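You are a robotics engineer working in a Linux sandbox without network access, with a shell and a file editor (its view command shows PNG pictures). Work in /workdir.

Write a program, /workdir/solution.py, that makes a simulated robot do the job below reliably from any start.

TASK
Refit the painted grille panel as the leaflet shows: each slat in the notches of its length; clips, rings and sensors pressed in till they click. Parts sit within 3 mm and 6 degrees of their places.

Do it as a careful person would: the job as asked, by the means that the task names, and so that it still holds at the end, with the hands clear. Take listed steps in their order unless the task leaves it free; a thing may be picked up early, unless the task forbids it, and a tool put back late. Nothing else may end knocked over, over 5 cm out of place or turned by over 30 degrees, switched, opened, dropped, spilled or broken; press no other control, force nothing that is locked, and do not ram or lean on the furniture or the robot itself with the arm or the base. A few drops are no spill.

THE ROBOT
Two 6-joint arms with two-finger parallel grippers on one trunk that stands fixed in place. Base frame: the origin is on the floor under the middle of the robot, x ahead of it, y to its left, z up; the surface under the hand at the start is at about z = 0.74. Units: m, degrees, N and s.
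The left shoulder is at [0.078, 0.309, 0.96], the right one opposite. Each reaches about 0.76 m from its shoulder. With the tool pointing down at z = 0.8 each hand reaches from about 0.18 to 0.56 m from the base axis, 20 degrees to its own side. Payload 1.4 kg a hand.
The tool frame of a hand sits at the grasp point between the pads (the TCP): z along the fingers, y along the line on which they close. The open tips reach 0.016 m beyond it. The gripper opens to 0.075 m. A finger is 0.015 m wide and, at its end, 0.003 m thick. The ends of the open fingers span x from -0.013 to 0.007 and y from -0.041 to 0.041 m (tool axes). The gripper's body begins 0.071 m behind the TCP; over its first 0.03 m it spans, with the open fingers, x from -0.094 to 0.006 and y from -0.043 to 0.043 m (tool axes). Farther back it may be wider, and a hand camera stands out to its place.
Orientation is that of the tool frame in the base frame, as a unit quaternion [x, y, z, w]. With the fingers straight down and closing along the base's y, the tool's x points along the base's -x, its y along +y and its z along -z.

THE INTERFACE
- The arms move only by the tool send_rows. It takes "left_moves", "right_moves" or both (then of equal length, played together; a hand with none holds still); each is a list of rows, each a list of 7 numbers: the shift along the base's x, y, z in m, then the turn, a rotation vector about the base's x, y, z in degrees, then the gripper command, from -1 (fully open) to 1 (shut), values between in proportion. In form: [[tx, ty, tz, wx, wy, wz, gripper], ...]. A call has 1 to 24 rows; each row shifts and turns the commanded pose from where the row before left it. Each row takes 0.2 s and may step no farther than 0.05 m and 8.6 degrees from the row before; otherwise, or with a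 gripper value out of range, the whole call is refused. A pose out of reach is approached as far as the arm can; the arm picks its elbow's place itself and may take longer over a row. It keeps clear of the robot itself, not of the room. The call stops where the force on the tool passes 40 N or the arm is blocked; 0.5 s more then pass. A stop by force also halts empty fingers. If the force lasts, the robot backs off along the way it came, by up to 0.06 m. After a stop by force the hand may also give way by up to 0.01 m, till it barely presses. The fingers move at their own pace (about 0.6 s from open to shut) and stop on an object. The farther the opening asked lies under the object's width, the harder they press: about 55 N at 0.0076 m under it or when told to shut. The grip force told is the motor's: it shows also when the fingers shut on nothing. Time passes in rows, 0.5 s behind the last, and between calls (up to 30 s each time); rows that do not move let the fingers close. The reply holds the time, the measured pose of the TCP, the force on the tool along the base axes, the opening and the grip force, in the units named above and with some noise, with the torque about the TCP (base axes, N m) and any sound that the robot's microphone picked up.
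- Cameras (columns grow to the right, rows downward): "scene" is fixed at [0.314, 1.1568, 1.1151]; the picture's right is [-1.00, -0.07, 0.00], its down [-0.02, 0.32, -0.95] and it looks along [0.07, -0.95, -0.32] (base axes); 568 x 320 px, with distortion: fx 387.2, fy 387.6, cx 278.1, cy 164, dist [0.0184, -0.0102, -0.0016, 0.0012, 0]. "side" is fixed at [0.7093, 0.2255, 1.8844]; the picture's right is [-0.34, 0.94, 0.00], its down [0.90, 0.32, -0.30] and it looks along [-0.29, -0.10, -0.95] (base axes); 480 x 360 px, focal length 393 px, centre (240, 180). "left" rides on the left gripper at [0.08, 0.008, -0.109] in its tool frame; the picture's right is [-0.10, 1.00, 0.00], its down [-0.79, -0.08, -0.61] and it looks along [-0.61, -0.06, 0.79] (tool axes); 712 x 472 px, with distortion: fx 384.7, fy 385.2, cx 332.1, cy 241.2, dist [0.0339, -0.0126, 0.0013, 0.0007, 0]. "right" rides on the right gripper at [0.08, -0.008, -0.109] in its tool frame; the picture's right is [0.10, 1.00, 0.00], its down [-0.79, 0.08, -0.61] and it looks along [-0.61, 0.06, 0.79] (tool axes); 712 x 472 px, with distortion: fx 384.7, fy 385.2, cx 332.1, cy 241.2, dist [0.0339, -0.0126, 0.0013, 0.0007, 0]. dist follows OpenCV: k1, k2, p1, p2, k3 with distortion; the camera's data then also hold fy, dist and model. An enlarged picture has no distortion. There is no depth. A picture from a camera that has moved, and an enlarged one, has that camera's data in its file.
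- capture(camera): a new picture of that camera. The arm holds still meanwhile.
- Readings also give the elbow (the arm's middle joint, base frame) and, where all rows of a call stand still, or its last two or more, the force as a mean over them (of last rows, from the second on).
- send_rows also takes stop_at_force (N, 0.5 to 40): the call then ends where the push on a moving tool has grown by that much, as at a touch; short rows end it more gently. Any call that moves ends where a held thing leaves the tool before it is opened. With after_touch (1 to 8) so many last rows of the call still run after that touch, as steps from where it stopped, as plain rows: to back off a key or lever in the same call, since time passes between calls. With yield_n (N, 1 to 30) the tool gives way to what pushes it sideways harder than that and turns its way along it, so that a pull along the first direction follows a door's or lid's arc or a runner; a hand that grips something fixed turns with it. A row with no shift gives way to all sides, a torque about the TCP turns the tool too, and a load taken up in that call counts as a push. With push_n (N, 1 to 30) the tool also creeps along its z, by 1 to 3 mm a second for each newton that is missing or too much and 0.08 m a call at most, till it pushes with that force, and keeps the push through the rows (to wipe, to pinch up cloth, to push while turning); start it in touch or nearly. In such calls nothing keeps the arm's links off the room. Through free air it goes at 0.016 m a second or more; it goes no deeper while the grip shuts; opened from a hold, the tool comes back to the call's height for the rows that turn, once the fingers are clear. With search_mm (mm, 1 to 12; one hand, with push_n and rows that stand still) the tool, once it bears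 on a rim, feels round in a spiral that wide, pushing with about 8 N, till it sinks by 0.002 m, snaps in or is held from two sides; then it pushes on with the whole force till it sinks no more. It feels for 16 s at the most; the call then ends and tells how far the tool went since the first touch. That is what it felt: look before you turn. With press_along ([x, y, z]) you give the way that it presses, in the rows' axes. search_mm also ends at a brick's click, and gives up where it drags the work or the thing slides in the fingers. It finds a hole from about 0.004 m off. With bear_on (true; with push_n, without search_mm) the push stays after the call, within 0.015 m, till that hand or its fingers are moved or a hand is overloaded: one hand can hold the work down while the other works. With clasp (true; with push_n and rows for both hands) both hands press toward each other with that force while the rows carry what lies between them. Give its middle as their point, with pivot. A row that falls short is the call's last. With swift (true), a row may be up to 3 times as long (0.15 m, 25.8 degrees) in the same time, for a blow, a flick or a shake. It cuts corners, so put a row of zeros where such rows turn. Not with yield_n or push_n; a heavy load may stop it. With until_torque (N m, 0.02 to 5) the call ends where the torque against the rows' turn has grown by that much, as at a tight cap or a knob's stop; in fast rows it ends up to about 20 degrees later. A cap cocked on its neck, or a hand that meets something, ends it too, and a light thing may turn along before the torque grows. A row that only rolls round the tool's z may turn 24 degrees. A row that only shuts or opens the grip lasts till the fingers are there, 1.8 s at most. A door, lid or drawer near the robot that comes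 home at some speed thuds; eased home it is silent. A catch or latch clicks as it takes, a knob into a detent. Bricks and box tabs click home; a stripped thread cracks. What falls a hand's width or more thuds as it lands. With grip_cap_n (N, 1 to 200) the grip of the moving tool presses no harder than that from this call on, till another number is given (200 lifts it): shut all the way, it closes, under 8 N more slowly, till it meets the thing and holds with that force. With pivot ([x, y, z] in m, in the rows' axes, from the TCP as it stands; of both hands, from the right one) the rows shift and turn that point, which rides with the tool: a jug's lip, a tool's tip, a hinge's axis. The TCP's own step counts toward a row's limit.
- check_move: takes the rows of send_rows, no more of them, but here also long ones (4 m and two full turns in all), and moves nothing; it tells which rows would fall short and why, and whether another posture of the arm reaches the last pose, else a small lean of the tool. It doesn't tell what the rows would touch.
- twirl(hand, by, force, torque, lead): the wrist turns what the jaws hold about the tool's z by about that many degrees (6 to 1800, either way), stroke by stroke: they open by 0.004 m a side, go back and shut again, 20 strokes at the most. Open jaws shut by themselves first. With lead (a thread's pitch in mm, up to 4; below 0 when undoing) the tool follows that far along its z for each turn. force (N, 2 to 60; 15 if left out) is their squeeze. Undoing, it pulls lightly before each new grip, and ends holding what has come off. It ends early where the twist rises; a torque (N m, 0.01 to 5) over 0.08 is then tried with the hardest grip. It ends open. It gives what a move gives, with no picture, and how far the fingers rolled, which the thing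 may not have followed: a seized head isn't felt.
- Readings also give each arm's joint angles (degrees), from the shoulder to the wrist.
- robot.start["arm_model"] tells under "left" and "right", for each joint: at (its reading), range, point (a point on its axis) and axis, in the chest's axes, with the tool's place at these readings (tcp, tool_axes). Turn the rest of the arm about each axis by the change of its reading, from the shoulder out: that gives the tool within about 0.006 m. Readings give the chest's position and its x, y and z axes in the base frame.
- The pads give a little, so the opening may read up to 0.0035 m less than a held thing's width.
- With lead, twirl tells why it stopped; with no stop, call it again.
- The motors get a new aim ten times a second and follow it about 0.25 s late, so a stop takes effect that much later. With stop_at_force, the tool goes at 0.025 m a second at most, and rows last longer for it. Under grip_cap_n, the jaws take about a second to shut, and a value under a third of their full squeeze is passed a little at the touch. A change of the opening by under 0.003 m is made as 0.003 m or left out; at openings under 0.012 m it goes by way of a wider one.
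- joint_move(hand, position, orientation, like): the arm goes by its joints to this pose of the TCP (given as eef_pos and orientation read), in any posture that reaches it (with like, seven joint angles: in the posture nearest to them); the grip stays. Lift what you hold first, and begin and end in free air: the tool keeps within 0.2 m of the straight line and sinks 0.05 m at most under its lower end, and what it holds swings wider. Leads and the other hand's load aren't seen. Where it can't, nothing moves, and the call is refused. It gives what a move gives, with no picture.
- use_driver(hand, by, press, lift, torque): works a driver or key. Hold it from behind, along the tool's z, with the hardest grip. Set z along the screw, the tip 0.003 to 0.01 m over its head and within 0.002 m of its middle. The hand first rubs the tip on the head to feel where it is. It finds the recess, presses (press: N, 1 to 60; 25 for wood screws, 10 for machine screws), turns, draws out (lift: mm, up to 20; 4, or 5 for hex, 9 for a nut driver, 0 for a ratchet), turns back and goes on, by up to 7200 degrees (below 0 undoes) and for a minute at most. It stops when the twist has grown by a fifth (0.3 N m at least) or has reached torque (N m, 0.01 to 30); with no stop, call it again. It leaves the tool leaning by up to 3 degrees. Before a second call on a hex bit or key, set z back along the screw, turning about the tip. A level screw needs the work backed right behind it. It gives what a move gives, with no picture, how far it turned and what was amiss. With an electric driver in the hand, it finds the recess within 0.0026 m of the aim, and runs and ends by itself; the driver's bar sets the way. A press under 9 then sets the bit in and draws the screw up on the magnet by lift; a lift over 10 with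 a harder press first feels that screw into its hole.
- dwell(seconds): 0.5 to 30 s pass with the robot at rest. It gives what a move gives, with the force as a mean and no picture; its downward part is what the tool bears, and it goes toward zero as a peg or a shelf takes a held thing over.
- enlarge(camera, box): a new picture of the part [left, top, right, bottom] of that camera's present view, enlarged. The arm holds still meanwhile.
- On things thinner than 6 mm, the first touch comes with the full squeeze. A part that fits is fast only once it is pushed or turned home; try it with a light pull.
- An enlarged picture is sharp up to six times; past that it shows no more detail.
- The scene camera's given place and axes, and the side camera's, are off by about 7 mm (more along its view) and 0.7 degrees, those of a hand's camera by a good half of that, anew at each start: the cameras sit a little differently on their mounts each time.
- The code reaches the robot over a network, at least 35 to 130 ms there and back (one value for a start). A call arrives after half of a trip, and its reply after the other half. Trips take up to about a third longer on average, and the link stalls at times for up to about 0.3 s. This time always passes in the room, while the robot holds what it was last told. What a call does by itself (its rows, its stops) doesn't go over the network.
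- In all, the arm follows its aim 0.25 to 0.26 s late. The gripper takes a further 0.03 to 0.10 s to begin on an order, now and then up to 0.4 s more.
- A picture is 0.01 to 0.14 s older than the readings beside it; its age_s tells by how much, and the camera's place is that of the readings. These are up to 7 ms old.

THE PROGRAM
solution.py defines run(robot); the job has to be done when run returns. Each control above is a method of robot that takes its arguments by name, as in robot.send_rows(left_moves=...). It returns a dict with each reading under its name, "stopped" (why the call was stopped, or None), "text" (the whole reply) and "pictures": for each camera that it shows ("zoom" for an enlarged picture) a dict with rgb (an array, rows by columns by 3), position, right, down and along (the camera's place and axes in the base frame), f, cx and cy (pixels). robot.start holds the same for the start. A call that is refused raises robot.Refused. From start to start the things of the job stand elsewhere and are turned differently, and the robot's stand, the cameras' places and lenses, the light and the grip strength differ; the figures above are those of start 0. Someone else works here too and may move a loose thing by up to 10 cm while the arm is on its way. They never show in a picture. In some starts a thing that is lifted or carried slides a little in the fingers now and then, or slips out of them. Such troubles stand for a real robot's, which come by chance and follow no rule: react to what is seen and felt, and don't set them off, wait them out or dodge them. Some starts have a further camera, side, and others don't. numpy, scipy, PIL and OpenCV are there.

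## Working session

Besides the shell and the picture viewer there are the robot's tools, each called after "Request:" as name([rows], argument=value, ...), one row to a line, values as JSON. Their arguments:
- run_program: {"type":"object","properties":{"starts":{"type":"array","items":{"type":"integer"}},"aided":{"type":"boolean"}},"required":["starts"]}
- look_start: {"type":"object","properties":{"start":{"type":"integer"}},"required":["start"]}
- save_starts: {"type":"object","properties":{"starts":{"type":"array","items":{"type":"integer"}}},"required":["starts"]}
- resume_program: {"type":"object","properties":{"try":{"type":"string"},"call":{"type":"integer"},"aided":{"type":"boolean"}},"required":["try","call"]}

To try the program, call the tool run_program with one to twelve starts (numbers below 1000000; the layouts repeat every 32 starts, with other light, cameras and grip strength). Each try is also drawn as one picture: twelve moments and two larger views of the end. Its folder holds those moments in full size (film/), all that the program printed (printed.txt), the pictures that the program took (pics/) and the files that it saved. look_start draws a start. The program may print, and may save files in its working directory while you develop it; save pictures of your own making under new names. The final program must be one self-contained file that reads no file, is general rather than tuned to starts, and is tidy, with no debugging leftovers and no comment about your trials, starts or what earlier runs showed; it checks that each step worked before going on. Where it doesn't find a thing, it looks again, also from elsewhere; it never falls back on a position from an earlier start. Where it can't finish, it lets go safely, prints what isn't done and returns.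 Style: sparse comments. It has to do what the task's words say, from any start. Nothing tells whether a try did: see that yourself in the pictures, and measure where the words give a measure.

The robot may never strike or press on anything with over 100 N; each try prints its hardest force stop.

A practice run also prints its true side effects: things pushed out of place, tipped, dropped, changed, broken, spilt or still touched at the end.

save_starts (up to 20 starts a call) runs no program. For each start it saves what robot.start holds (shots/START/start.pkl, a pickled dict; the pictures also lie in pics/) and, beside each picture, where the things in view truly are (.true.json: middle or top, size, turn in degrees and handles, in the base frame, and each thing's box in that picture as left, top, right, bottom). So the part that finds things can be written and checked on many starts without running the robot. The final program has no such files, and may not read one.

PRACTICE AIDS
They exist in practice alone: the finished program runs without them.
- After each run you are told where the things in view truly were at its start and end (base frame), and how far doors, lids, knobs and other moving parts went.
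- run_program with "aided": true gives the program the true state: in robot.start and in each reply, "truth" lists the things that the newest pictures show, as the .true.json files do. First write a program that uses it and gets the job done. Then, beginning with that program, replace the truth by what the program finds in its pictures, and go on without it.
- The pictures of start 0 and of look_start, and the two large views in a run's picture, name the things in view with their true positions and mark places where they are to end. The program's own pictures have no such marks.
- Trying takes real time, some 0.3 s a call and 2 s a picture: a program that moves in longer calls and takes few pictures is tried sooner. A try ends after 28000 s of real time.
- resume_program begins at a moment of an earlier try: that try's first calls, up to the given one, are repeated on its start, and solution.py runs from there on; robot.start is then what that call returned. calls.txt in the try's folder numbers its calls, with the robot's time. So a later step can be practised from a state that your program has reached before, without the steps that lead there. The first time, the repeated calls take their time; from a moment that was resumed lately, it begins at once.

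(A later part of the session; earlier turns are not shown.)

```bash
cd /workdir && cat src/d_search.py src/f_plan.py
```

```text
# ---------------------------------------------------------------- finding things

def blueness(rgb):
    rgb = rgb.astype(np.float32)
    return np.clip(((rgb[..., 2] - rgb[..., 0]) / (rgb.mean(-1) + 20) - 0.1) / 0.25, 0, 1)


class Overhead:
    """A view redrawn as from straight above, on level planes. Columns run along x, rows along y."""

    def __init__(self, view, low, high, step):
        self.view, self.low, self.step = view, np.array(low), step
        self.x, self.y = np.meshgrid(*(np.arange(a, b, step, dtype=np.float32) for a, b in zip(low, high)))

    def layer(self, z):
        uv = self.view.project(np.dstack([self.x, self.y, np.full_like(self.x, z)])).astype(np.float32)
        return cv2.remap(self.view.rgb, uv, None, cv2.INTER_LINEAR, borderMode=cv2.BORDER_REPLICATE), self.view.sees(uv)


def sharpness(view, cameras, points, margin=20):
    """How well a camera like that of view would show level things at points from each pose, from 0 to 0.75."""
    local = apply(inv(cameras), points)
    uv = view.project(apply(view.T, local))
    rays = points - cameras[:, None, :3, 3]
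    detail = view.f[0] * MM * -rays[..., 2] / (rays ** 2).sum(-1)
    seen = view.inside(uv, margin) & view.sees(uv) & (local[..., 2] > 0.05)
    return (np.minimum(detail ** 2, 0.75) * seen).astype(np.float32)


def sight_panel(view, turns):
    """Where the panel is by its paint alone, and the share of the paint that shows there."""
    top = Overhead(view, (-0.45, -0.6), (0.45, 0.6), 4 * MM)
    rgb, seen = top.layer(0)
    paint = (blueness(rgb) - 0.4) * seen
    u, v = np.meshgrid(span(236, 4), span(236, 4))
    found = []
    for a in turns:
        x, y = u * np.cos(a) + v * np.sin(a), np.abs(v * np.cos(a) - u * np.sin(a))
        face = (np.abs(x) < 75) & (y < np.minimum(220, 231 + 0.55 * x)) & ((np.abs(x) > 53) | (y > 98 + x / 4)) & (np.hypot(x - 22, y - 181) > 21)
        match = cv2.filter2D(paint.astype(np.float32), -1, face / (0.6 * face.sum()), borderType=cv2.BORDER_CONSTANT)
        k = match.argmax()
        found.append((match.flat[k], shift(top.x.flat[k], top.y.flat[k]) @ spin(a)))
    return max(found, key=lambda item: item[0])


def fit_fingers(views, width):
    """The camera's true pose in the tool frame, from views that are placed in that frame."""
    hand, view = hand_shape(width), views[0]
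    offsets = grid(span(14 * MM, 0.7 * MM), span(14 * MM, 0.7 * MM), span(8 * MM, 4 * MM)) @ view.T[:3, :3].T
    poses = shift(*offsets.T)
    start = poses[edge_scores(view, hand, np.eye(4), poses).argmax()]
    fit = refine(views, hand, start, [5 * MM] * 3 + [0.25 * DEG] * 3, view.eye, rounds=((6, 3), (5, 2), (3, 1), (3, 0.6)), anchor=np.eye(4))
    return inv(fit.T) @ view.T, fit.score


def find_leaflet(view):
    steps = grid(span(0.1, 4 * MM), span(0.2, 5 * MM), [0], [0], [0], span(8 * DEG, 2 * DEG))
    others, fits = [(PANEL, np.eye(4))], []
    for yaw in (-17 * DEG, 0, 17 * DEG):
        T = shift(0.2, 0, TABLE) @ spin(yaw)
        poses = nudged(T, steps, T[:3, 3])
        T = poses[edge_scores(view, LEAFLET, T, poses, others, 3).argmax()]
        fits.append(refine([view], LEAFLET, T, (0.02, 0.02, 0.001, 0.002, 0.03, 0.1), T[:3, 3], others, ((8, 4), (5, 2), (3, 1))))
    best = max(fits, key=lambda fit: fit.score * (fit.count > 25))
    return best.T if best.score > 0.5 and best.count > 25 else None


class Evidence:
    """What several views show on level planes over a patch of table or panel: edges by direction, and tones."""

    STEP, LEVELS, RIM = 2 * MM, np.array([6, 11, 15, 21, 26]) * MM, 66
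    DARK, LIGHT, WHITE, WOOD = 8, 9, 10, 11

    def __init__(self, views, low, high, ground, fixtures):
        self.low, self.ground = np.array(low), ground
        self.cells = np.ceil((np.array(high) - low) / self.STEP / 4).astype(int) * 4
        sums = np.zeros((len(self.LEVELS), 13, *self.cells), np.uint16)
        coarse = self.low + self.STEP * (4 * grid(*(np.arange(n // 4) for n in self.cells)) + 1.5)
        coarse = np.c_[coarse, np.full(len(coarse), ground + 14 * MM)]
        scene = Scene(fixtures)
        for view in views:
            weight = 30 * sharpness(view, view.T[None], coarse, 3)[0]
            lit = np.nonzero(weight > 2)[0]
            if len(lit):
                weight[lit] *= scene.cast(view.eye, unit(coarse[lit] - view.eye))[0] > np.linalg.norm(coarse[lit] - view.eye, axis=1)
                self.gather(view, (weight * (weight > 2)).astype(np.uint16).reshape(self.cells // 4).repeat(4, 0).repeat(4, 1), sums)
        self.maps = np.zeros((len(self.LEVELS), 12, *(self.cells + 2 * self.RIM)), np.uint8)
        for level, layer in enumerate(sums):
            self.maps[level, :, self.RIM:-self.RIM, self.RIM:-self.RIM] = layer[:12] * (255 / np.maximum(layer[12], 1)).astype(np.float32)

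    def gather(self, view, weights, sums):
        i, j = np.nonzero(weights)
        points = np.c_[self.low + self.STEP * np.c_[i, j], np.full(len(i), self.ground + 14 * MM)]
        flow = [(view.project(points + step) - view.project(points)).astype(np.float32) for step in MM * np.eye(3)[:2]]
        index = [map_index((np.cos(a) * flow[0] + np.sin(a) * flow[1])[:, ::-1] * (-1, 1), np.zeros(1)) for a in np.arange(8) * np.pi / 8]
        for level, height in enumerate(self.LEVELS):
            points[:, 2] = self.ground + height
            uv = view.project(points)
            u, v = np.clip(uv + 0.5, 0, view.size - 1).astype(np.int32).T
            rgb = view.rgb[v, u].astype(np.float32)
            dark, wood = view.darkness(rgb), (rgb[:, 0] > 1.6 * rgb[:, 2] + 8) & (rgb[:, 0] > 0.6 * view.grey)
            layers = [edge_maps(view, 2)[k, v, u] / np.float32(255) for k in index] + [dark, 1 - dark, view.whiteness(rgb), wood, 1]
            weight = 8 * weights[i, j] * view.sees(uv)
            for channel, layer in enumerate(layers):
                sums[level, channel][i, j] += (layer * weight).astype(np.uint16)

    def spots(self, kind, rest, count):
        """The poses at which a part that rests like this suits the evidence best."""
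        x, y, z, direction, channel = template(kind, rest).T
        levels = np.abs(z[:, None] - self.LEVELS).argmin(1)
        best, best_yaw = np.zeros(self.cells, np.uint16), np.zeros(self.cells, np.float32)
        for yaw in yaws_of(kind, rest):
            channels = np.where(channel < 0, np.round((direction + yaw) * 8 / np.pi) % 8, channel).astype(int)
            i, j = np.round(apply(spin(yaw), np.c_[x, y, z])[:, :2] / self.STEP).astype(int).T + self.RIM
            total = np.zeros(self.cells, np.uint16)
            for level, k, a, b in zip(levels, channels, i, j):
                total += self.maps[level, k, a:a + self.cells[0], b:b + self.cells[1]]
            best_yaw[total > best] = yaw
            best = np.maximum(best, total)
        found = []
        while len(found) < count and best.max() > 0.45 * 255 * len(x):
            cell = np.array(np.unravel_index(best.argmax(), best.shape))
            T = shift(*(self.low + self.STEP * cell), self.ground) @ spin(best_yaw[tuple(cell)]) @ kind.rests[rest]
            found.append((best.max() / 255 / len(x), T))
            taken = cv2.convexHull(np.round((apply(T, kind.shape.hull)[:, :2] - self.low) / self.STEP).astype(np.int32)[:, ::-1].copy())
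            cv2.fillConvexPoly(best, taken, 0)
            cv2.polylines(best, [taken], True, 0, 5)
        return found

    def blocks(self):
        """Wooden things on the table, as boxes."""
        wood = cv2.morphologyEx((self.maps[2, self.WOOD] > 110).astype(np.uint8), cv2.MORPH_OPEN, np.ones((5, 5), np.uint8))
        found = []
        for contour in cv2.findContours(wood, cv2.RETR_EXTERNAL, cv2.CHAIN_APPROX_SIMPLE)[0]:
            if cv2.contourArea(contour) > 200:
                s = Shape()
                s.prism((self.low + self.STEP * (cv2.boxPoints(cv2.minAreaRect(contour))[:, ::-1] - self.RIM)) / MM, -30, -8)
                found.append((s.done(), np.eye(4)))
        return found


def yaws_of(kind, rest):
    if kind.round:
        return [0.0] if abs(kind.rests[rest][2, 2]) > 0.99 else np.arange(16) * np.pi / 8
    return np.arange(0, 180 if abs(kind.rests[rest][2, 2]) > 0.99 else 360, 2 if kind in SLATS else 3) * DEG


@functools.lru_cache(None)
def template(kind, rest):
    """A resting part from above: x, y, height, and an edge's direction or else the channel of a tone."""
    T = kind.rests[rest]
    above = View({"rgb": np.zeros((400, 400, 3)), "f": 1400, "cx": 200, "cy": 200}, shift(0, 0, 1) @ turn(0, np.pi))
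    points, tangents, _ = outline(above, kind.shape, T)
    level = (np.abs(tangents[:, 2]) < 0.5) & (points[:, 2] > 3 * MM)
    rows = [thinned(np.c_[points, np.arctan2(tangents[:, 1], tangents[:, 0]), np.full(len(points), -1)][level], 48)]
    size = np.abs(apply(T, kind.shape.hull)).max(0) + 7 * MM
    points = grid(span(size[0], 1.5 * MM), span(size[1], 1.5 * MM), [10 * MM])
    rays, scene = unit(points - above.eye), Scene([(kind.shape, T)])
    depth, tone, _ = scene.cast(above.eye, rays, -1.5 * MM)
    beside = (scene.cast(above.eye, rays, 4 * MM)[2] < 0) & (scene.cast(above.eye, rays, 7 * MM)[2] == 0)
    points[:, 2] = np.where(np.isfinite(depth), 1 - depth, 10 * MM)
    for where, channel, count in ((tone == DARK, Evidence.DARK, 24), (tone == WHITE, Evidence.WHITE, 24), (beside, Evidence.LIGHT, 14)):
        rows.append(thinned(np.c_[points, np.zeros(len(points)), np.full(len(points), channel)][where], count))
    return np.vstack(rows)


def thinned(rows, count):
    """So many rows whose points lie far apart."""
    chosen, apart = [], np.ones(len(rows))
    for _ in range(min(count, len(rows))):
        chosen.append(apart.argmax())
        apart = np.minimum(apart, np.linalg.norm(rows[:, :2] - rows[chosen[-1], :2], axis=1))
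    return rows[chosen]


def fit_resting(view, kind, T, others, reach=6 * MM, rise=1.5 * MM):
    """A part that rests about at T, fitted to a view and scored."""
    middle = apply(T, kind.shape.middle)
    axes = spin(0 if kind.round else heading(T[:3, 0]))[:3, :3]
    across = span(reach, max(1.2 * MM, reach / 12))
    offsets = grid([0] if kind in SLATS else across, across, [0]) @ axes.T
    lying = kind.round and abs(T[2, 2]) < 0.99
    fits = []
    for yaw in np.arange(8) * np.pi / 4 if lying else [0]:
        start = moved(T, np.r_[0, 0, 0, 0, 0, yaw], middle)
        turns = span(16 * DEG, 8 * DEG) if lying else [0] if kind.round else span(reach / 0.12, 0.7 * DEG)
        poses = nudged(start, np.array([np.r_[offset, 0, 0, a] for offset in offsets for a in turns]), middle)
        scores = edge_scores(view, kind.shape, start, poses, others)
        if kind in SLATS:
            start = poses[scores.argmax()]
            along = span(8 * reach, MM)
            poses = start @ shift(along)
            scores = edge_scores(view, kind.shape, start, poses, others) - 0.5 * np.abs(along)
        fits.append((scores.max(), poses[scores.argmax()]))
    best = Part(kind, T, 0.0)
    for _, start in sorted(fits, key=lambda item: -item[0])[:3]:
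        level = 4 * DEG if lying else 0.4 * DEG
        fit = refine([view], kind.shape, start, (4 * MM, 4 * MM, rise, level, level, 10 * DEG), None, others)
        like, sight = likeness(view, kind.shape, fit.T, others)
        if fit.score * like > best.score:
            best.T, best.score, best.sight = fit.T, fit.score * like, sight
            best.dev = (round(fit.score, 2), round(float(like), 2), fit.count)  # dev
    return best


def overlap(a, b):
    outlines = [cv2.convexHull(apply(part.T, part.shape.hull)[:, :2].astype(np.float32) * 1000) for part in (a, b)]
    return cv2.intersectConvexConvex(*outlines)[0] / min(map(cv2.contourArea, outlines))


def find_parts(views, evidence, families, others):
    """All parts of these families that the views show, the surest first."""
    jobs = []
    for family in families:
        kind = family[(len(family) - 1) // 2]
        for rest in range(len(kind.rests)):
            for rough, T in evidence.spots(kind, rest, 3 * len(family) * len(kind.seats) + 2):
                corners = apply(T, kind.shape.hull)
                merits = np.array([np.sqrt(sharpness(view, view.T[None], corners, 6)[0]).mean() for view in views])
                jobs += [(k, family, T, rough) for k in np.argsort(-merits)[:2] if merits[k] > 0.7 * merits.max() > 0]
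    found = []
    for k, family, T, rough in sorted(jobs, key=lambda job: job[0]):
        part = max((fit_resting(views[k], kind, T, others) for kind in family), key=lambda part: part.score)
        ray = part.middle - views[k].eye
        part.T = shift(*ray * (evidence.ground - apply(part.T, part.shape.hull)[:, 2].min()) / ray[2]) @ part.T
        part.rough, part.view = rough, k  # dev
        part.score *= min(part.sight + 0.15, 1)
        found.append(part)
    parts = []
    for part in sorted(found, key=lambda part: -part.score):
        if part.score > 0.2 and all(overlap(part, other) < 0.3 for other in parts):
            parts.append(part)
    return parts


# ---------------------------------------------------------------- keeping clear of things

class Relief:
    """How high everything stands over the table, in whole mm on a 1 mm grid, widened by each of MARGINS."""

    LOW, CELLS, MARGINS = np.array([-0.75, -0.9]), (1400, 1800), (0, 2, 5, 12)

    def __init__(self, placed, under=None):
        heights = np.zeros(self.CELLS, np.uint8) if under is None else under.maps[0].copy()
        for shape, T in placed:
            for corners, planes in zip(shape.corners, Scene([(shape, T)]).planes):
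                cells = (apply(T, corners)[:, :2] - self.LOW) / MM
                low, high = np.clip([cells.min(0), cells.max(0) + 1], 0, self.CELLS).astype(int)
                x, y = (self.LOW[k] + (np.arange(low[k], high[k]) + 0.5) * MM for k in (0, 1))
                top, bottom = np.full((len(x), len(y)), 9.0), np.full((len(x), len(y)), -9.0)
                for a, b, c, d in np.unique(planes, axis=0):
                    level = -(a * x[:, None] + b * y + d) / (c if abs(c) > 1e-6 else 1e-6)
                    top, bottom = (np.minimum(top, level), bottom) if c > -1e-6 else (top, np.maximum(bottom, level))
                patch = heights[low[0]:high[0], low[1]:high[1]]
                patch[:] = np.maximum(patch, np.clip((top - TABLE) / MM + 0.5, 0, 255) * (top > bottom))
        self.maps = np.array([cv2.dilate(heights, cv2.getStructuringElement(cv2.MORPH_ELLIPSE, (2 * m + 1,) * 2)) for m in self.MARGINS])

    def height(self, points, level=0):
        cell = np.clip((points[..., :2] - self.LOW) / MM, 0, np.array(self.CELLS) - 1).astype(np.int32)
        return self.maps[level, cell[..., 0], cell[..., 1]] * MM + TABLE

    def depth(self, poses, points, level, floor=TABLE):
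        """How far points riding on each pose lie under the relief; those marked for it keep 5 mm more away."""
        wide = points[:, 3].astype(int)
        levels, result = np.maximum(level, 2 * wide), []
        for batch in batches(poses, 500):
            placed = apply(batch.astype(np.float32), points[:, :3])
            result.append((np.maximum(self.height(placed, levels), floor) + 5 * MM * wide - placed[..., 2]).max(1))
        return np.concatenate(result + [[]])


def tool_turn(yaw, tilt=0.0, lean=0.0):
    """yaw: where the camera faces. tilt: the fingers point ahead, the camera dips. lean: they point aside."""
    return spin(yaw) @ turn(1, -tilt) @ turn(0, lean) @ turn(1, np.pi)


def strain(arm, poses):
    """What poses cost for being near the arm's limits; infinite beyond them."""
    q, short = arm.calibration.angles(arm.side, poses)
    slack = arm.chain.slack(q)
    return np.where((short > 0) | (slack < 3 * DEG), np.inf, 2 * np.maximum(1 - slack / (18 * DEG), 0) ** 2)


def route(arm, goal, points, relief, above=14 * MM):
    """Legs of poses that take the hand and its load to goal over everything in between, or None."""
    start = arm.tool
    ends = arm.calibration.angles(arm.side, np.array([start, goal]))[0]
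    middle = ends.mean(0)
    tucked = np.r_[middle[0], 10 * DEG, 95 * DEG, 75 * DEG, 0, middle[5]]
    low, high = (arm.chain.limits + (5 * DEG, -5 * DEG)).T
    low[2] = 12 * DEG
    s = np.linspace(0, 1, 41)
    found = []
    for pull in (0, 0.4, 0.8):
        q = ends[0] + s[:, None] * (ends[1] - ends[0]) + pull * np.sin(np.pi * s)[:, None] * (tucked - middle)
        poses = arm.calibration.tool(arm.side, q)
        poses[:, 2, 3] = np.interp(s, (0, 1), (start[2, 3], goal[2, 3]))
        lowest = poses[:, 2, 3].copy()
        for _ in range(3):
            poses[:, 2, 3] = arch(poses[:, 2, 3] + np.maximum(relief.depth(poses, points, 3, TALLEST) + above, 0))
            q = arm.calibration.angles(arm.side, poses)[0]
            poses = arm.calibration.tool(arm.side, np.clip(q, low, high))
        if relief.depth(poses, points, 2).max() < -above / 2:
            found.append(((poses[:, 2, 3] - lowest).max() + 0.1 * pull + 0.5 * np.maximum(low - q, q - high).max().clip(0), poses))
    if not found:
        return None
    poses = min(found, key=lambda item: item[0])[1]
    rises, sinks = norm(gap(start, poses[0])[:3]) > 3 * MM, norm(gap(goal, poses[-1])[:3]) > 3 * MM
    return [poses[:1]] * rises + [poses[1:] if sinks else [*poses[1:-1], goal]] + [[goal]] * sinks


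def arch(heights):
    """The lowest curve over these heights that has no dip."""
    return np.minimum(np.maximum.accumulate(heights), np.maximum.accumulate(heights[::-1])[::-1])


def viewpoints(arm, targets, distance, points, relief):
    """Tool poses whose camera shows the targets just ahead of the fingertips, and what each costs."""
    target = targets.mean(0)
    radial = heading(target - apply(inv(arm.calibration.panel()), arm.chain.base))
    yaw, tilt, farther = grid(radial + span(110 * DEG, 22 * DEG), np.arange(-30, 41, 10) * DEG, (0.75, 1)).T
    poses = tool_turn(yaw, tilt)
    rays = poses[:, :3, :3] @ arm.mount[:3, :3] @ unit((0, -0.27, 1))
    poses[:, :3, 3] = target - rays * (distance * farther)[:, None] - poses[:, :3, :3] @ arm.mount[:3, 3]
    cost = strain(arm, poses) + 12 * (1 + rays[:, 2]) + 4 * (1 - farther)
    cost += 0.3 * np.abs(arm.calibration.angles(arm.side, poses)[0] - arm.q).max(1)
    cost += 20 * (sharpness(arm.view(arm.lens), poses @ arm.mount, targets) == 0).mean(1)
    cost[relief.depth(poses, points, 3) > -12 * MM] = np.inf
    return poses, cost
```

```bash
cd /workdir && cat src/e_arm.py src/g_bench.py
```

```text
# ---------------------------------------------------------------- kinematics and its calibration

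class Chain:
    """An arm's kinematics, for many poses at once. Angles: azimuth, shoulder, elbow, wrist pitch, wrist swing, roll."""

    def __init__(self, model, chest):
        joints = [k for k, (low, high) in enumerate(model["range"]) if high > low]
        points = apply(chest, np.array(model["point"])[joints])
        axes = unit(np.array(model["axis"])[joints] @ chest[:3, :3].T)
        tool = chest @ frame(model["tool_axes"], model["tcp"])
        wrist = points[5] + axes[5] * ((points[4] - points[5]) @ axes[5])
        self.base = np.r_[points[0, :2], points[1, 2]]
        self.offset = norm(points[1] - self.base)
        self.links = np.array([norm(points[2] - points[1]), norm(points[3] - points[2]), norm(wrist - points[3])])
        self.wrist = apply(inv(tool), wrist)
        at = self.angles(tool)[0]
        turned = self.pose(at + 0.01 * np.eye(6))
        signs = np.sign([gap(tool, T)[3:] @ axis for T, axis in zip(turned, axes)])
        spans = (np.array(model["range"])[joints] - np.array(model["at"])[joints, None]) * DEG
        self.limits = np.sort(at[:, None] + signs[:, None] * spans, 1)

    def joints(self, q):
        """Where the elbow, the wrist's pitch joint and the wrist's middle are."""
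        pitch = np.cumsum(q[..., 1:4], -1)
        out, up = self.offset + np.cumsum(self.links * np.sin(pitch), -1), np.cumsum(self.links * np.cos(pitch), -1)
        return self.base + np.stack([out * np.cos(q[..., :1]), out * np.sin(q[..., :1]), up], -1)

    def pose(self, q):
        T = turn(2, q[..., 0]) @ turn(1, q[..., 1:4].sum(-1)) @ turn(0, q[..., 4]) @ turn(2, q[..., 5])
        T[..., :3, 3] = self.joints(q)[..., 2, :] - T[..., :3, :3] @ self.wrist
        return T

    def angles(self, T):
        """The angles for poses, or for the nearest ones in reach, and by how much those fall short."""
        wrist = T[..., :3, 3] + T[..., :3, :3] @ self.wrist - self.base
        azimuth = np.arctan2(wrist[..., 1], wrist[..., 0])
        M = turn(2, -azimuth) @ T
        pitch = np.arctan2(M[..., 0, 2], M[..., 2, 2]) % (2 * np.pi)
        upper, fore, last = self.links
        out = np.hypot(wrist[..., 0], wrist[..., 1]) - self.offset - last * np.sin(pitch)
        up = wrist[..., 2] - last * np.cos(pitch)
        longest = np.sqrt(upper ** 2 + fore ** 2 + 2 * upper * fore * np.cos(4 * DEG))
        length = np.minimum(np.hypot(out, up), longest)
        elbow = np.arccos(np.clip((length ** 2 - upper ** 2 - fore ** 2) / (2 * upper * fore), -1, 1))
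        shoulder = np.arctan2(out, up) - np.arctan2(fore * np.sin(elbow), upper + fore * np.cos(elbow))
        swing, roll = -np.arcsin(np.clip(M[..., 1, 2], -1, 1)), np.arctan2(M[..., 1, 0], M[..., 1, 1])
        return np.stack([azimuth, shoulder, elbow, pitch - shoulder - elbow, swing, roll], -1), np.hypot(out, up) - length

    def slack(self, q):
        """How far the joint that is nearest to its limit is from it; a straight elbow counts as a limit."""
        return np.minimum(np.minimum(q - self.limits[:, 0], self.limits[:, 1] - q).min(-1), q[..., 2] - 10 * DEG)


UNMODELLED = np.diag([(0.7 * MM) ** 2] * 3 + [(0.13 * DEG) ** 2] * 3)


def weight_moments(q):
    lean = np.sin(np.cumsum(q[..., 1:4], -1)) * (0.76, 0.47, 0.15)
    return np.cumsum(lean[..., ::-1], -1)[..., ::-1]


class Calibration:
    """Where the panel stands, and each arm's joint offsets, sag and camera mount, fitted to all views of the panel."""

    def __init__(self, chains):
        self.chains = chains
        self.slots = {side: slice(6 + 15 * k, 21 + 15 * k) for k, side in enumerate(chains)}
        self.mounts = {}
        self.views = []
        self.prior = np.r_[0.5, 0.15, 0.77, 0, 0, 0, np.zeros(30)]
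        arm = np.r_[[2 * DEG] * 6, [0.8 * DEG] * 3, [0.7 * MM] * 3, [0.25 * DEG] * 3]
        self.sigma = np.r_[0.3, 0.3, 3 * MM, 0.1 * DEG, 0.1 * DEG, 20 * DEG, arm, arm]
        self.values = self.prior.copy()
        self.spread = np.diag(self.sigma)

    def panel(self, values=None):
        return nudge(np.eye(4), (self.values if values is None else values)[:6])

    def mount(self, side, values=None):
        """The camera's pose in the tool frame. It is only turned about the fingertips, which so stay where they are seen."""
        own = (self.values if values is None else values)[self.slots[side]]
        return moved(self.mounts[side], np.r_[0, 0, 0, own[12:]], 15 * MM * UP)

    def offsets(self, side, q, values=None):
        own = (self.values if values is None else values)[self.slots[side]]
        result = np.zeros(q.shape) + own[:6]
        result[..., 1:4] += own[6:9] * weight_moments(q)
        return result

    def tool(self, side, q, values=None):
        """The true pose in the world for angles as they are read."""
        own = (self.values if values is None else values)[self.slots[side]]
        return inv(self.panel(values)) @ self.chains[side].pose(q + self.offsets(side, q, values)) @ shift(*own[9:12])

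    def angles(self, side, T):
        q, short = self.chains[side].angles(self.panel() @ T @ shift(*-self.values[self.slots[side]][9:12]))
        return q - self.offsets(side, q - self.offsets(side, q)), short

    def misses(self, values):
        result = np.zeros((len(self.views), 6))
        for side in self.mounts:
            own = [k for k, view in enumerate(self.views) if view[0] == side]
            if own:
                q, seen, weights = (np.array([self.views[k][column] for k in own]) for column in (1, 2, 3))
                model = self.tool(side, q, values) @ self.mount(side, values)
                result[own] = (weights @ gap(model, seen)[..., None])[..., 0]
        return result

    def add(self, side, q, camera, cov):
        self.views.append((side, q, camera, np.linalg.inv(np.linalg.cholesky(cov + UNMODELLED))))
        for attempt in range(3):
            misses = self.misses(self.values)
            trust = 1 / np.sqrt(1 + (misses ** 2).sum(1, keepdims=True) / (40 if attempt else 4000))
            J = np.array([((self.misses(self.values + step) - misses) * trust).ravel() * 1e3 for step in np.diag(self.sigma) / 1e3]).T
            pull = J.T @ (misses * trust).ravel() + (self.values - self.prior) / self.sigma
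            cov = np.linalg.inv(J.T @ J + np.eye(len(pull)))
            self.values = self.values - self.sigma * (cov @ pull)
        self.spread = self.sigma[:, None] * np.linalg.cholesky(cov)

    def doubt(self, side, q):
        """The covariance of the camera's pose as it is reckoned for these angles."""
        poses = np.array([self.tool(side, q, values) @ self.mount(side, values) for values in self.values + self.spread.T / 100])
        J = gap(self.tool(side, q) @ self.mount(side), poses) * 100
        return J.T @ J + UNMODELLED


# ---------------------------------------------------------------- an arm

OPEN = 75 * MM


class Trouble(Exception):
    """A step didn't go as planned."""


class Gone(Trouble):
    """A part is no longer where it was."""

    def __init__(self, part, why):
        super().__init__(f"a {part.kind.name} {why}")
        self.part = part


class Arm:
    """Moves in the world's frame. Rows always start from the pose as read, so each move also mends the last one's error."""

    def __init__(self, robot, side, calibration):
        self.robot, self.side, self.calibration = robot, side, calibration
        self.chain = calibration.chains[side]
        self.take(robot.start)
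        self.opening = self.width
        self.lens = robot.start["pictures"][side]
        self.nominal_mount = inv(self.read) @ camera_pose(self.lens)
        calibration.mounts[side] = self.nominal_mount
        self.error = np.zeros(6)
        self.clicked = False
        self.load, self.hold, self.origin = None, None, None

    def take(self, reply):
        self.read = pose(Rotation.from_quat(reply[self.side + "_orientation"]).as_matrix(), reply[self.side + "_eef_pos"])
        self.q = self.chain.angles(self.read)[0]
        self.width = reply[self.side + "_gripper_width"]
        self.force = np.array(reply[self.side + "_contact_force"])

    @property
    def mount(self):
        return self.calibration.mount(self.side)

    @property
    def tool(self):
        return nudge(self.calibration.tool(self.side, self.q), self.error)

    def send(self, steps, **options):
        """Plays steps (shift, turn) as rows. Returns why they were stopped, or None."""
        grip = float(np.clip(1 - 2 * self.opening / OPEN, -1, 1))
        rows = [[*map(float, step[:3]), *map(float, step[3:] / DEG), grip] for step in np.asarray(steps, float)]
        for batch in batches(rows, 24):
            reply = self.robot.send_rows(**{self.side + "_moves": batch}, **options)
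            self.take(reply)
            self.clicked |= "click" in reply["text"]
            if self.load is not None:
                self.load.T = self.tool @ self.hold
                if self.width < 3 * MM:
                    part, self.load = self.load, None
                    raise Gone(part, "slipped out of the fingers")
            if reply["stopped"] or "out of reach" in reply["text"]:
                return reply["stopped"] or "out of reach"
        return None

    def readings(self, poses):
        return self.chain.pose(self.calibration.angles(self.side, np.array([nudge(T, -self.error) for T in poses]))[0])

    def steps(self, legs, pace=35 * MM):
        """Steps along legs of poses, with a halt between one leg and the next."""
        steps, here = [], self.read
        for leg in legs:
            aims = np.concatenate([[here], self.readings(leg)])
            moves = gap(aims[:-1], aims[1:])
            times = np.r_[0, np.cumsum(np.maximum(np.linalg.norm(moves[:, :3], axis=1) / pace, np.linalg.norm(moves[:, 3:], axis=1) / (7 * DEG)) + 1e-6)]
            marks = np.interp(np.linspace(0, times[-1], int(np.ceil(times[-1])) + 1), times, np.arange(len(aims)))
            index = np.minimum(marks.astype(int), len(moves) - 1)
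            aims = np.array([nudge(aims[k], (mark - k) * moves[k]) for k, mark in zip(index, marks)])
            steps += [np.zeros(6)] * bool(steps) + list(gap(aims[:-1], aims[1:]))
            here = aims[-1]
        return steps

    def move(self, *poses, pace=35 * MM, **options):
        return self.send(self.steps([[T] for T in poses], pace), **options)

    def trace(self, poses):
        """A row for each pose after the first, which stands for the present command. For moves in contact."""
        aims = self.readings(poses)
        return self.send(gap(aims[:-1], aims[1:]))

    def press(self, force, **options):
        self.send(np.zeros((4, 6)), push_n=force, press_along=[0, 0, -1], **options)
        note("press", force, options, [l for l in _REC.last["text"].splitlines() if not l.startswith(("left", "right", "chest", "time"))], self.force)

    def settle(self, T, within=0.5 * MM, lever=0.06, tries=4):
        """Moves to T and mends what the joints' friction leaves over. An angle counts as its arc at lever."""
        for _ in range(tries):
            miss = gap(self.tool, T)
            if norm(miss[:3]) < within and norm(miss[3:]) * lever < within:
                break
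            if self.move(T):
                raise Trouble("the hand was stopped on its way")

    def grip(self, opening):
        self.opening = min(opening, OPEN)
        self.send([np.zeros(6)])

    def picture(self, box=None):
        if box is None:
            return self.robot.capture(camera=self.side)["pictures"][self.side]
        return self.robot.enlarge(camera=self.side, box=[float(edge) for edge in box])["pictures"]["zoom"]

    def view(self, picture):
        view = View(picture, self.tool @ self.mount, [(hand_shape(self.width), inv(self.mount))])
        view.source = self.side, self.q
        return view

    def look(self):
        picture = self.picture()
        self.read = camera_pose(picture) @ inv(self.nominal_mount)
        self.q = self.chain.angles(self.read)[0]
        return self.view(picture)


# ---------------------------------------------------------------- what is known of the bench

class Bench:
    """The arms, and all that their cameras have shown."""

    def __init__(self, robot):
        chest = frame(robot.start["chest axes"], robot.start["chest position"])
        self.robot = robot
        self.calibration = Calibration({side: Chain(robot.start["arm_model"][side], chest) for side in ("left", "right")})
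        self.arms = [Arm(robot, side, self.calibration) for side in ("left", "right")]
        self.parts = []
        self.parked = set()
        self.leaflet = None
        self.blocks = []
        self.fixed = None
        self.table = None
        self.surveyed = False
        self.greys = {arm.side: [] for arm in self.arms}

    def from_base(self, T):
        return inv(self.calibration.panel()) @ T

    def fixtures(self):
        unknown = (box_shape((570, 950), (-250, 600), (740, 900)), self.from_base(np.eye(4)))
        return [(PANEL, np.eye(4)), (STAND, self.from_base(np.eye(4))), unknown if self.leaflet is None else (LEAFLET, self.leaflet)] + self.blocks

    def placed(self, but=None):
        return [(part.shape, part.T) for part in self.parts if part is not but]

    def relief(self, but=None):
        if not self.surveyed:
            return Relief(self.fixtures() + [(box_shape((-750, 650), (-900, 900), (-30, 50)), np.eye(4))])
        if self.fixed is None:
            self.fixed = Relief(self.fixtures())
        return Relief(self.placed(but), self.fixed)

    def outline_of(self, arm):
        points = hand_points(arm.opening if arm.load is None else arm.width, arm.mount[:3, 3])
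        if arm.load is None:
            return points
        load = apply(arm.hold, arm.load.shape.points)
        return np.vstack([points, np.c_[load, np.zeros(len(load))]])

    def travel(self, arm, goal):
        for other in self.arms:
            if other is not arm:
                self.park(other)
        self.parked.discard(arm.side)
        self.follow(arm, goal)

    def follow(self, arm, goal):
        for _ in range(3):
            legs = route(arm, goal, self.outline_of(arm), self.relief(arm.load))
            if legs is None:
                raise Trouble("there is no clear way for the hand")
            stopped = arm.send(arm.steps(legs))
            arm.error = np.zeros(6)
            miss = gap(arm.tool, goal)
            note("travel", arm.side, (goal[:3, 3] / MM).round(), "miss", (miss[:3] / MM).round(1), (miss[3:] / DEG).round(1), stopped)
            if norm(miss[:3]) < 15 * MM and norm(miss[3:]) < 6 * DEG:
                return
            note("SHORT", stopped)
            if stopped not in (None, "out of reach"):
                arm.move(raised(arm.tool, 30 * MM))
        raise Trouble("the hand didn't get there")

    def park(self, arm):
        if arm.side not in self.parked:
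            outward = np.sign(arm.chain.base[1])
            self.follow(arm, self.calibration.tool(arm.side, np.array([55 * outward, -5, 95, 85, 0, 0]) * DEG))
            self.parked.add(arm.side)

    def look(self, arm):
        view = arm.look()
        if arm.load is not None:
            arm.load.T = arm.tool @ arm.hold
        view.located = self.locate(arm, view)
        self.greys[arm.side] += filter(None, [view.table_grey()])
        view.grey = np.median(self.greys[arm.side][-9:] or [view.grey])
        return view

    def locate(self, arm, view):
        """Finds the panel in a view, which tells where the hand truly is and sharpens the calibration."""
        cov = self.calibration.doubt(arm.side, arm.q)
        doubt = np.sqrt(np.trace(cov[:3, :3])) + 0.3 * np.sqrt(np.trace(cov[3:, 3:]))
        start = np.eye(4)
        if doubt > 12 * MM:
            share, start = sight_panel(view, span(12 * DEG if self.calibration.views else np.pi, 3 * DEG))
            note("paint", round(share, 2))
            if share < 0.12:
                return False
            start = refine([view], PANEL, start, 4 * cov, view.eye, self.placed(), ((16, 8), (12, 6)), np.eye(4)).T
            guesses = np.diag([3 * MM] * 3 + [0.7 * DEG] * 3) ** 2
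        else:
            guesses = 2 * cov
        fit = pin_down(view, PANEL, start, 4 * cov, view.eye, self.placed(), 0.8, np.eye(4), guesses)
        note("locate", arm.side, "doubt", round(doubt / MM, 1), "score", round(fit.score, 2), fit.count, "off", (gap(view.T, inv(fit.T) @ view.T) / ([MM] * 3 + [DEG] * 3)).round(2))
        if fit.count < 40 or fit.score < 0.7:
            return False
        view.T = inv(fit.T) @ view.T
        self.calibration.add(arm.side, arm.q, view.T, fit.cov)
        arm.error = gap(self.calibration.tool(arm.side, arm.q), view.T @ inv(arm.mount))
        return True

    def view_of(self, targets, distance, arms=None, unlike=()):
        """A view of some points by the arm that has the best one, from another side than the views in unlike."""
        relief, options = self.relief(), []
        for arm in arms or self.arms:
            poses, cost = viewpoints(arm, np.reshape(targets, (-1, 3)), distance, self.outline_of(arm), relief)
            for view in unlike:
                turned = np.linalg.norm(gap(view.T, poses @ arm.mount)[:, 3:], axis=1)
                cost = cost + 8 * np.maximum(1 - turned / (70 * DEG), 0)
            options.append((cost.min() + (arm.side in self.parked), arm, poses[cost.argmin()]))
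        cost, arm, T = min(options, key=lambda option: option[0])
        if not np.isfinite(cost):
            raise Trouble("no camera can be brought there")
        arm.opening = 0.0
        self.travel(arm, T)
        return self.look(arm)

    def measure_mounts(self):
        for arm in self.arms:
            picture = self.robot.start["pictures"][arm.side]
            for _ in range(3):
                mount, score = fit_fingers([View(picture, arm.nominal_mount)], arm.width)
                note("fingers", arm.side, round(score, 2), (gap(arm.nominal_mount, mount)[:3] / MM).round(1))
                if score > 0.7:
                    self.calibration.mounts[arm.side] = mount
                    break
                arm.move(shift(0.03, 0, 0.01) @ arm.tool)
                picture = arm.picture()
            arm.grip(0)

    def find_panel(self):
        for x, y in ((0.48, 0.15), (0.48, 0.4), (0.48, -0.1), (0.33, 0.15), (0.6, 0.15)):
            view = self.view_of(self.from_base(shift(x, y, 0.76))[:3, 3], 0.38, self.arms[:1] if y > 0 else self.arms[1:])
            if view.located:
                return view
        raise Trouble("the panel can't be found")

    def sweep(self, sample, known):
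        """Tool poses for each arm which, with the known views, show the whole table within reach."""
        x, y = grid(np.arange(0.18, 0.8, 0.03), np.arange(-0.51, 0.79, 0.03)).T
        cells = self.from_base(shift(x, y, 0.75))[np.hypot(x - 0.06, np.abs(y) - 0.3) < 0.76, :3, 3]
        relief = self.relief()
        cells = cells[Relief(self.fixtures()).height(cells) < TABLE + 10 * MM]
        wanted = 1 - sum(sharpness(view, view.T[None], cells)[0] for view in known)
        azimuth, out, z, yaw, tilt = grid(span(66 * DEG, 11 * DEG), (0.26, 0.34, 0.42, 0.48), (-0.03, 0.03, 0.08), span(108 * DEG, 27 * DEG), span(15 * DEG, 15 * DEG)).T
        options, gains = [], []
        for arm in self.arms:
            poses = self.from_base(shift(*arm.chain.base) @ spin(azimuth) @ shift(out, 0, z) @ tool_turn(yaw, tilt))
            poses = poses[strain(arm, poses) < 1]
            poses = poses[relief.depth(poses, self.outline_of(arm), 3) < -20 * MM]
            options += [(arm, T) for T in poses]
            gains += [sharpness(sample, batch @ arm.mount, cells) for batch in batches(poses, 200)]
        gains, chosen = np.vstack(gains), []
        while len(chosen) < 16:
            worth = np.minimum(gains, np.maximum(wanted, 0)) @ np.maximum(wanted, 0)
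            if worth.max() < 2:
                break
            chosen.append(options[worth.argmax()])
            wanted = wanted - gains[worth.argmax()]
        return chosen

    def calibrate(self, arm):
        near = np.sign(self.from_base(shift(*arm.chain.base))[1, 3]) * (0.05 if arm.side == "left" else 0.14)
        views = []
        while sum(view.located for view in views) < 4 and len(views) < 8:
            views.append(self.view_of((0, near, 0), (0.33, 0.3, 0.24, 0.3)[len(views) % 4], [arm], views))
        return views

    def look_ahead(self, arm):
        """Views of the far side of the table, till one shows the leaflet."""
        views = []
        for aside, tilt in ((0, 15), (0.05, 25), (-0.05, 8)):
            self.travel(arm, self.from_base(shift(0.42, self.calibration.values[1] + aside, 0.93) @ tool_turn(0, tilt * DEG)))
            views.append(self.look(arm))
            self.leaflet = find_leaflet(views[-1])
            if self.leaflet is not None:
                break
        return views

    def visit(self, arm, poses):
        views = []
        while poses:
            apart = np.abs(self.calibration.angles(arm.side, np.array(poses))[0] - arm.q).max(1)
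            self.travel(arm, poses.pop(apart.argmin()))
            views.append(self.look(arm))
        return views

    def survey(self):
        self.measure_mounts()
        views = [self.find_panel()] + self.calibrate(self.arms[0]) + self.look_ahead(self.arms[0])
        stations = self.sweep(views[-1], views)
        for arm in self.arms:
            views += self.calibrate(arm) if arm is self.arms[1] else []
            views += self.visit(arm, [T for owner, T in stations if owner is arm])
        for view in views:
            if not view.located:
                view.T = self.calibration.tool(*view.source) @ self.calibration.mount(view.source[0])
        corners = self.from_base(shift(*grid((0.15, 0.8), (-0.53, 0.8), [0]).T))[:, :2, 3]
        evidence = Evidence(views, corners.min(0), corners.max(0), TABLE, self.fixtures())
        self.blocks = evidence.blocks()
        self.take_stock(find_parts(views, evidence, FAMILIES, self.fixtures()))
        sure = [part.middle[:2] for part in self.parts if part.score > 0.7]
        self.table = ConvexHull(np.vstack(sure + [PANEL.hull[:, :2]])).equations
        self.surveyed = True
        keep("survey", dict(views=[pack(v) for v in views], values=self.calibration.values, mounts=self.calibration.mounts))

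    def take_stock(self, found):
        """Adds newly seen parts, and keeps the surest of each family."""
        seated = [part for part in self.parts if part.seat is not None]
        old = [part for part in self.parts if part.seat is None and all(overlap(part, other) < 0.3 for other in found)]
        loose = sorted(found + old, key=lambda part: -part.score)
        self.parts = seated
        for family in FAMILIES:
            wanted = sum(len(kind.seats) for kind in family) - sum(part.kind in family for part in seated)
            self.parts = self.parts + [part for part in loose if part.kind in family and part.score > 0.35][:wanted]
        note("stock", [(part.kind.name[:9], round(float(part.score), 2), *(part.middle[:2] / MM).round().astype(int).tolist()) for part in self.parts if part.seat is None])
```

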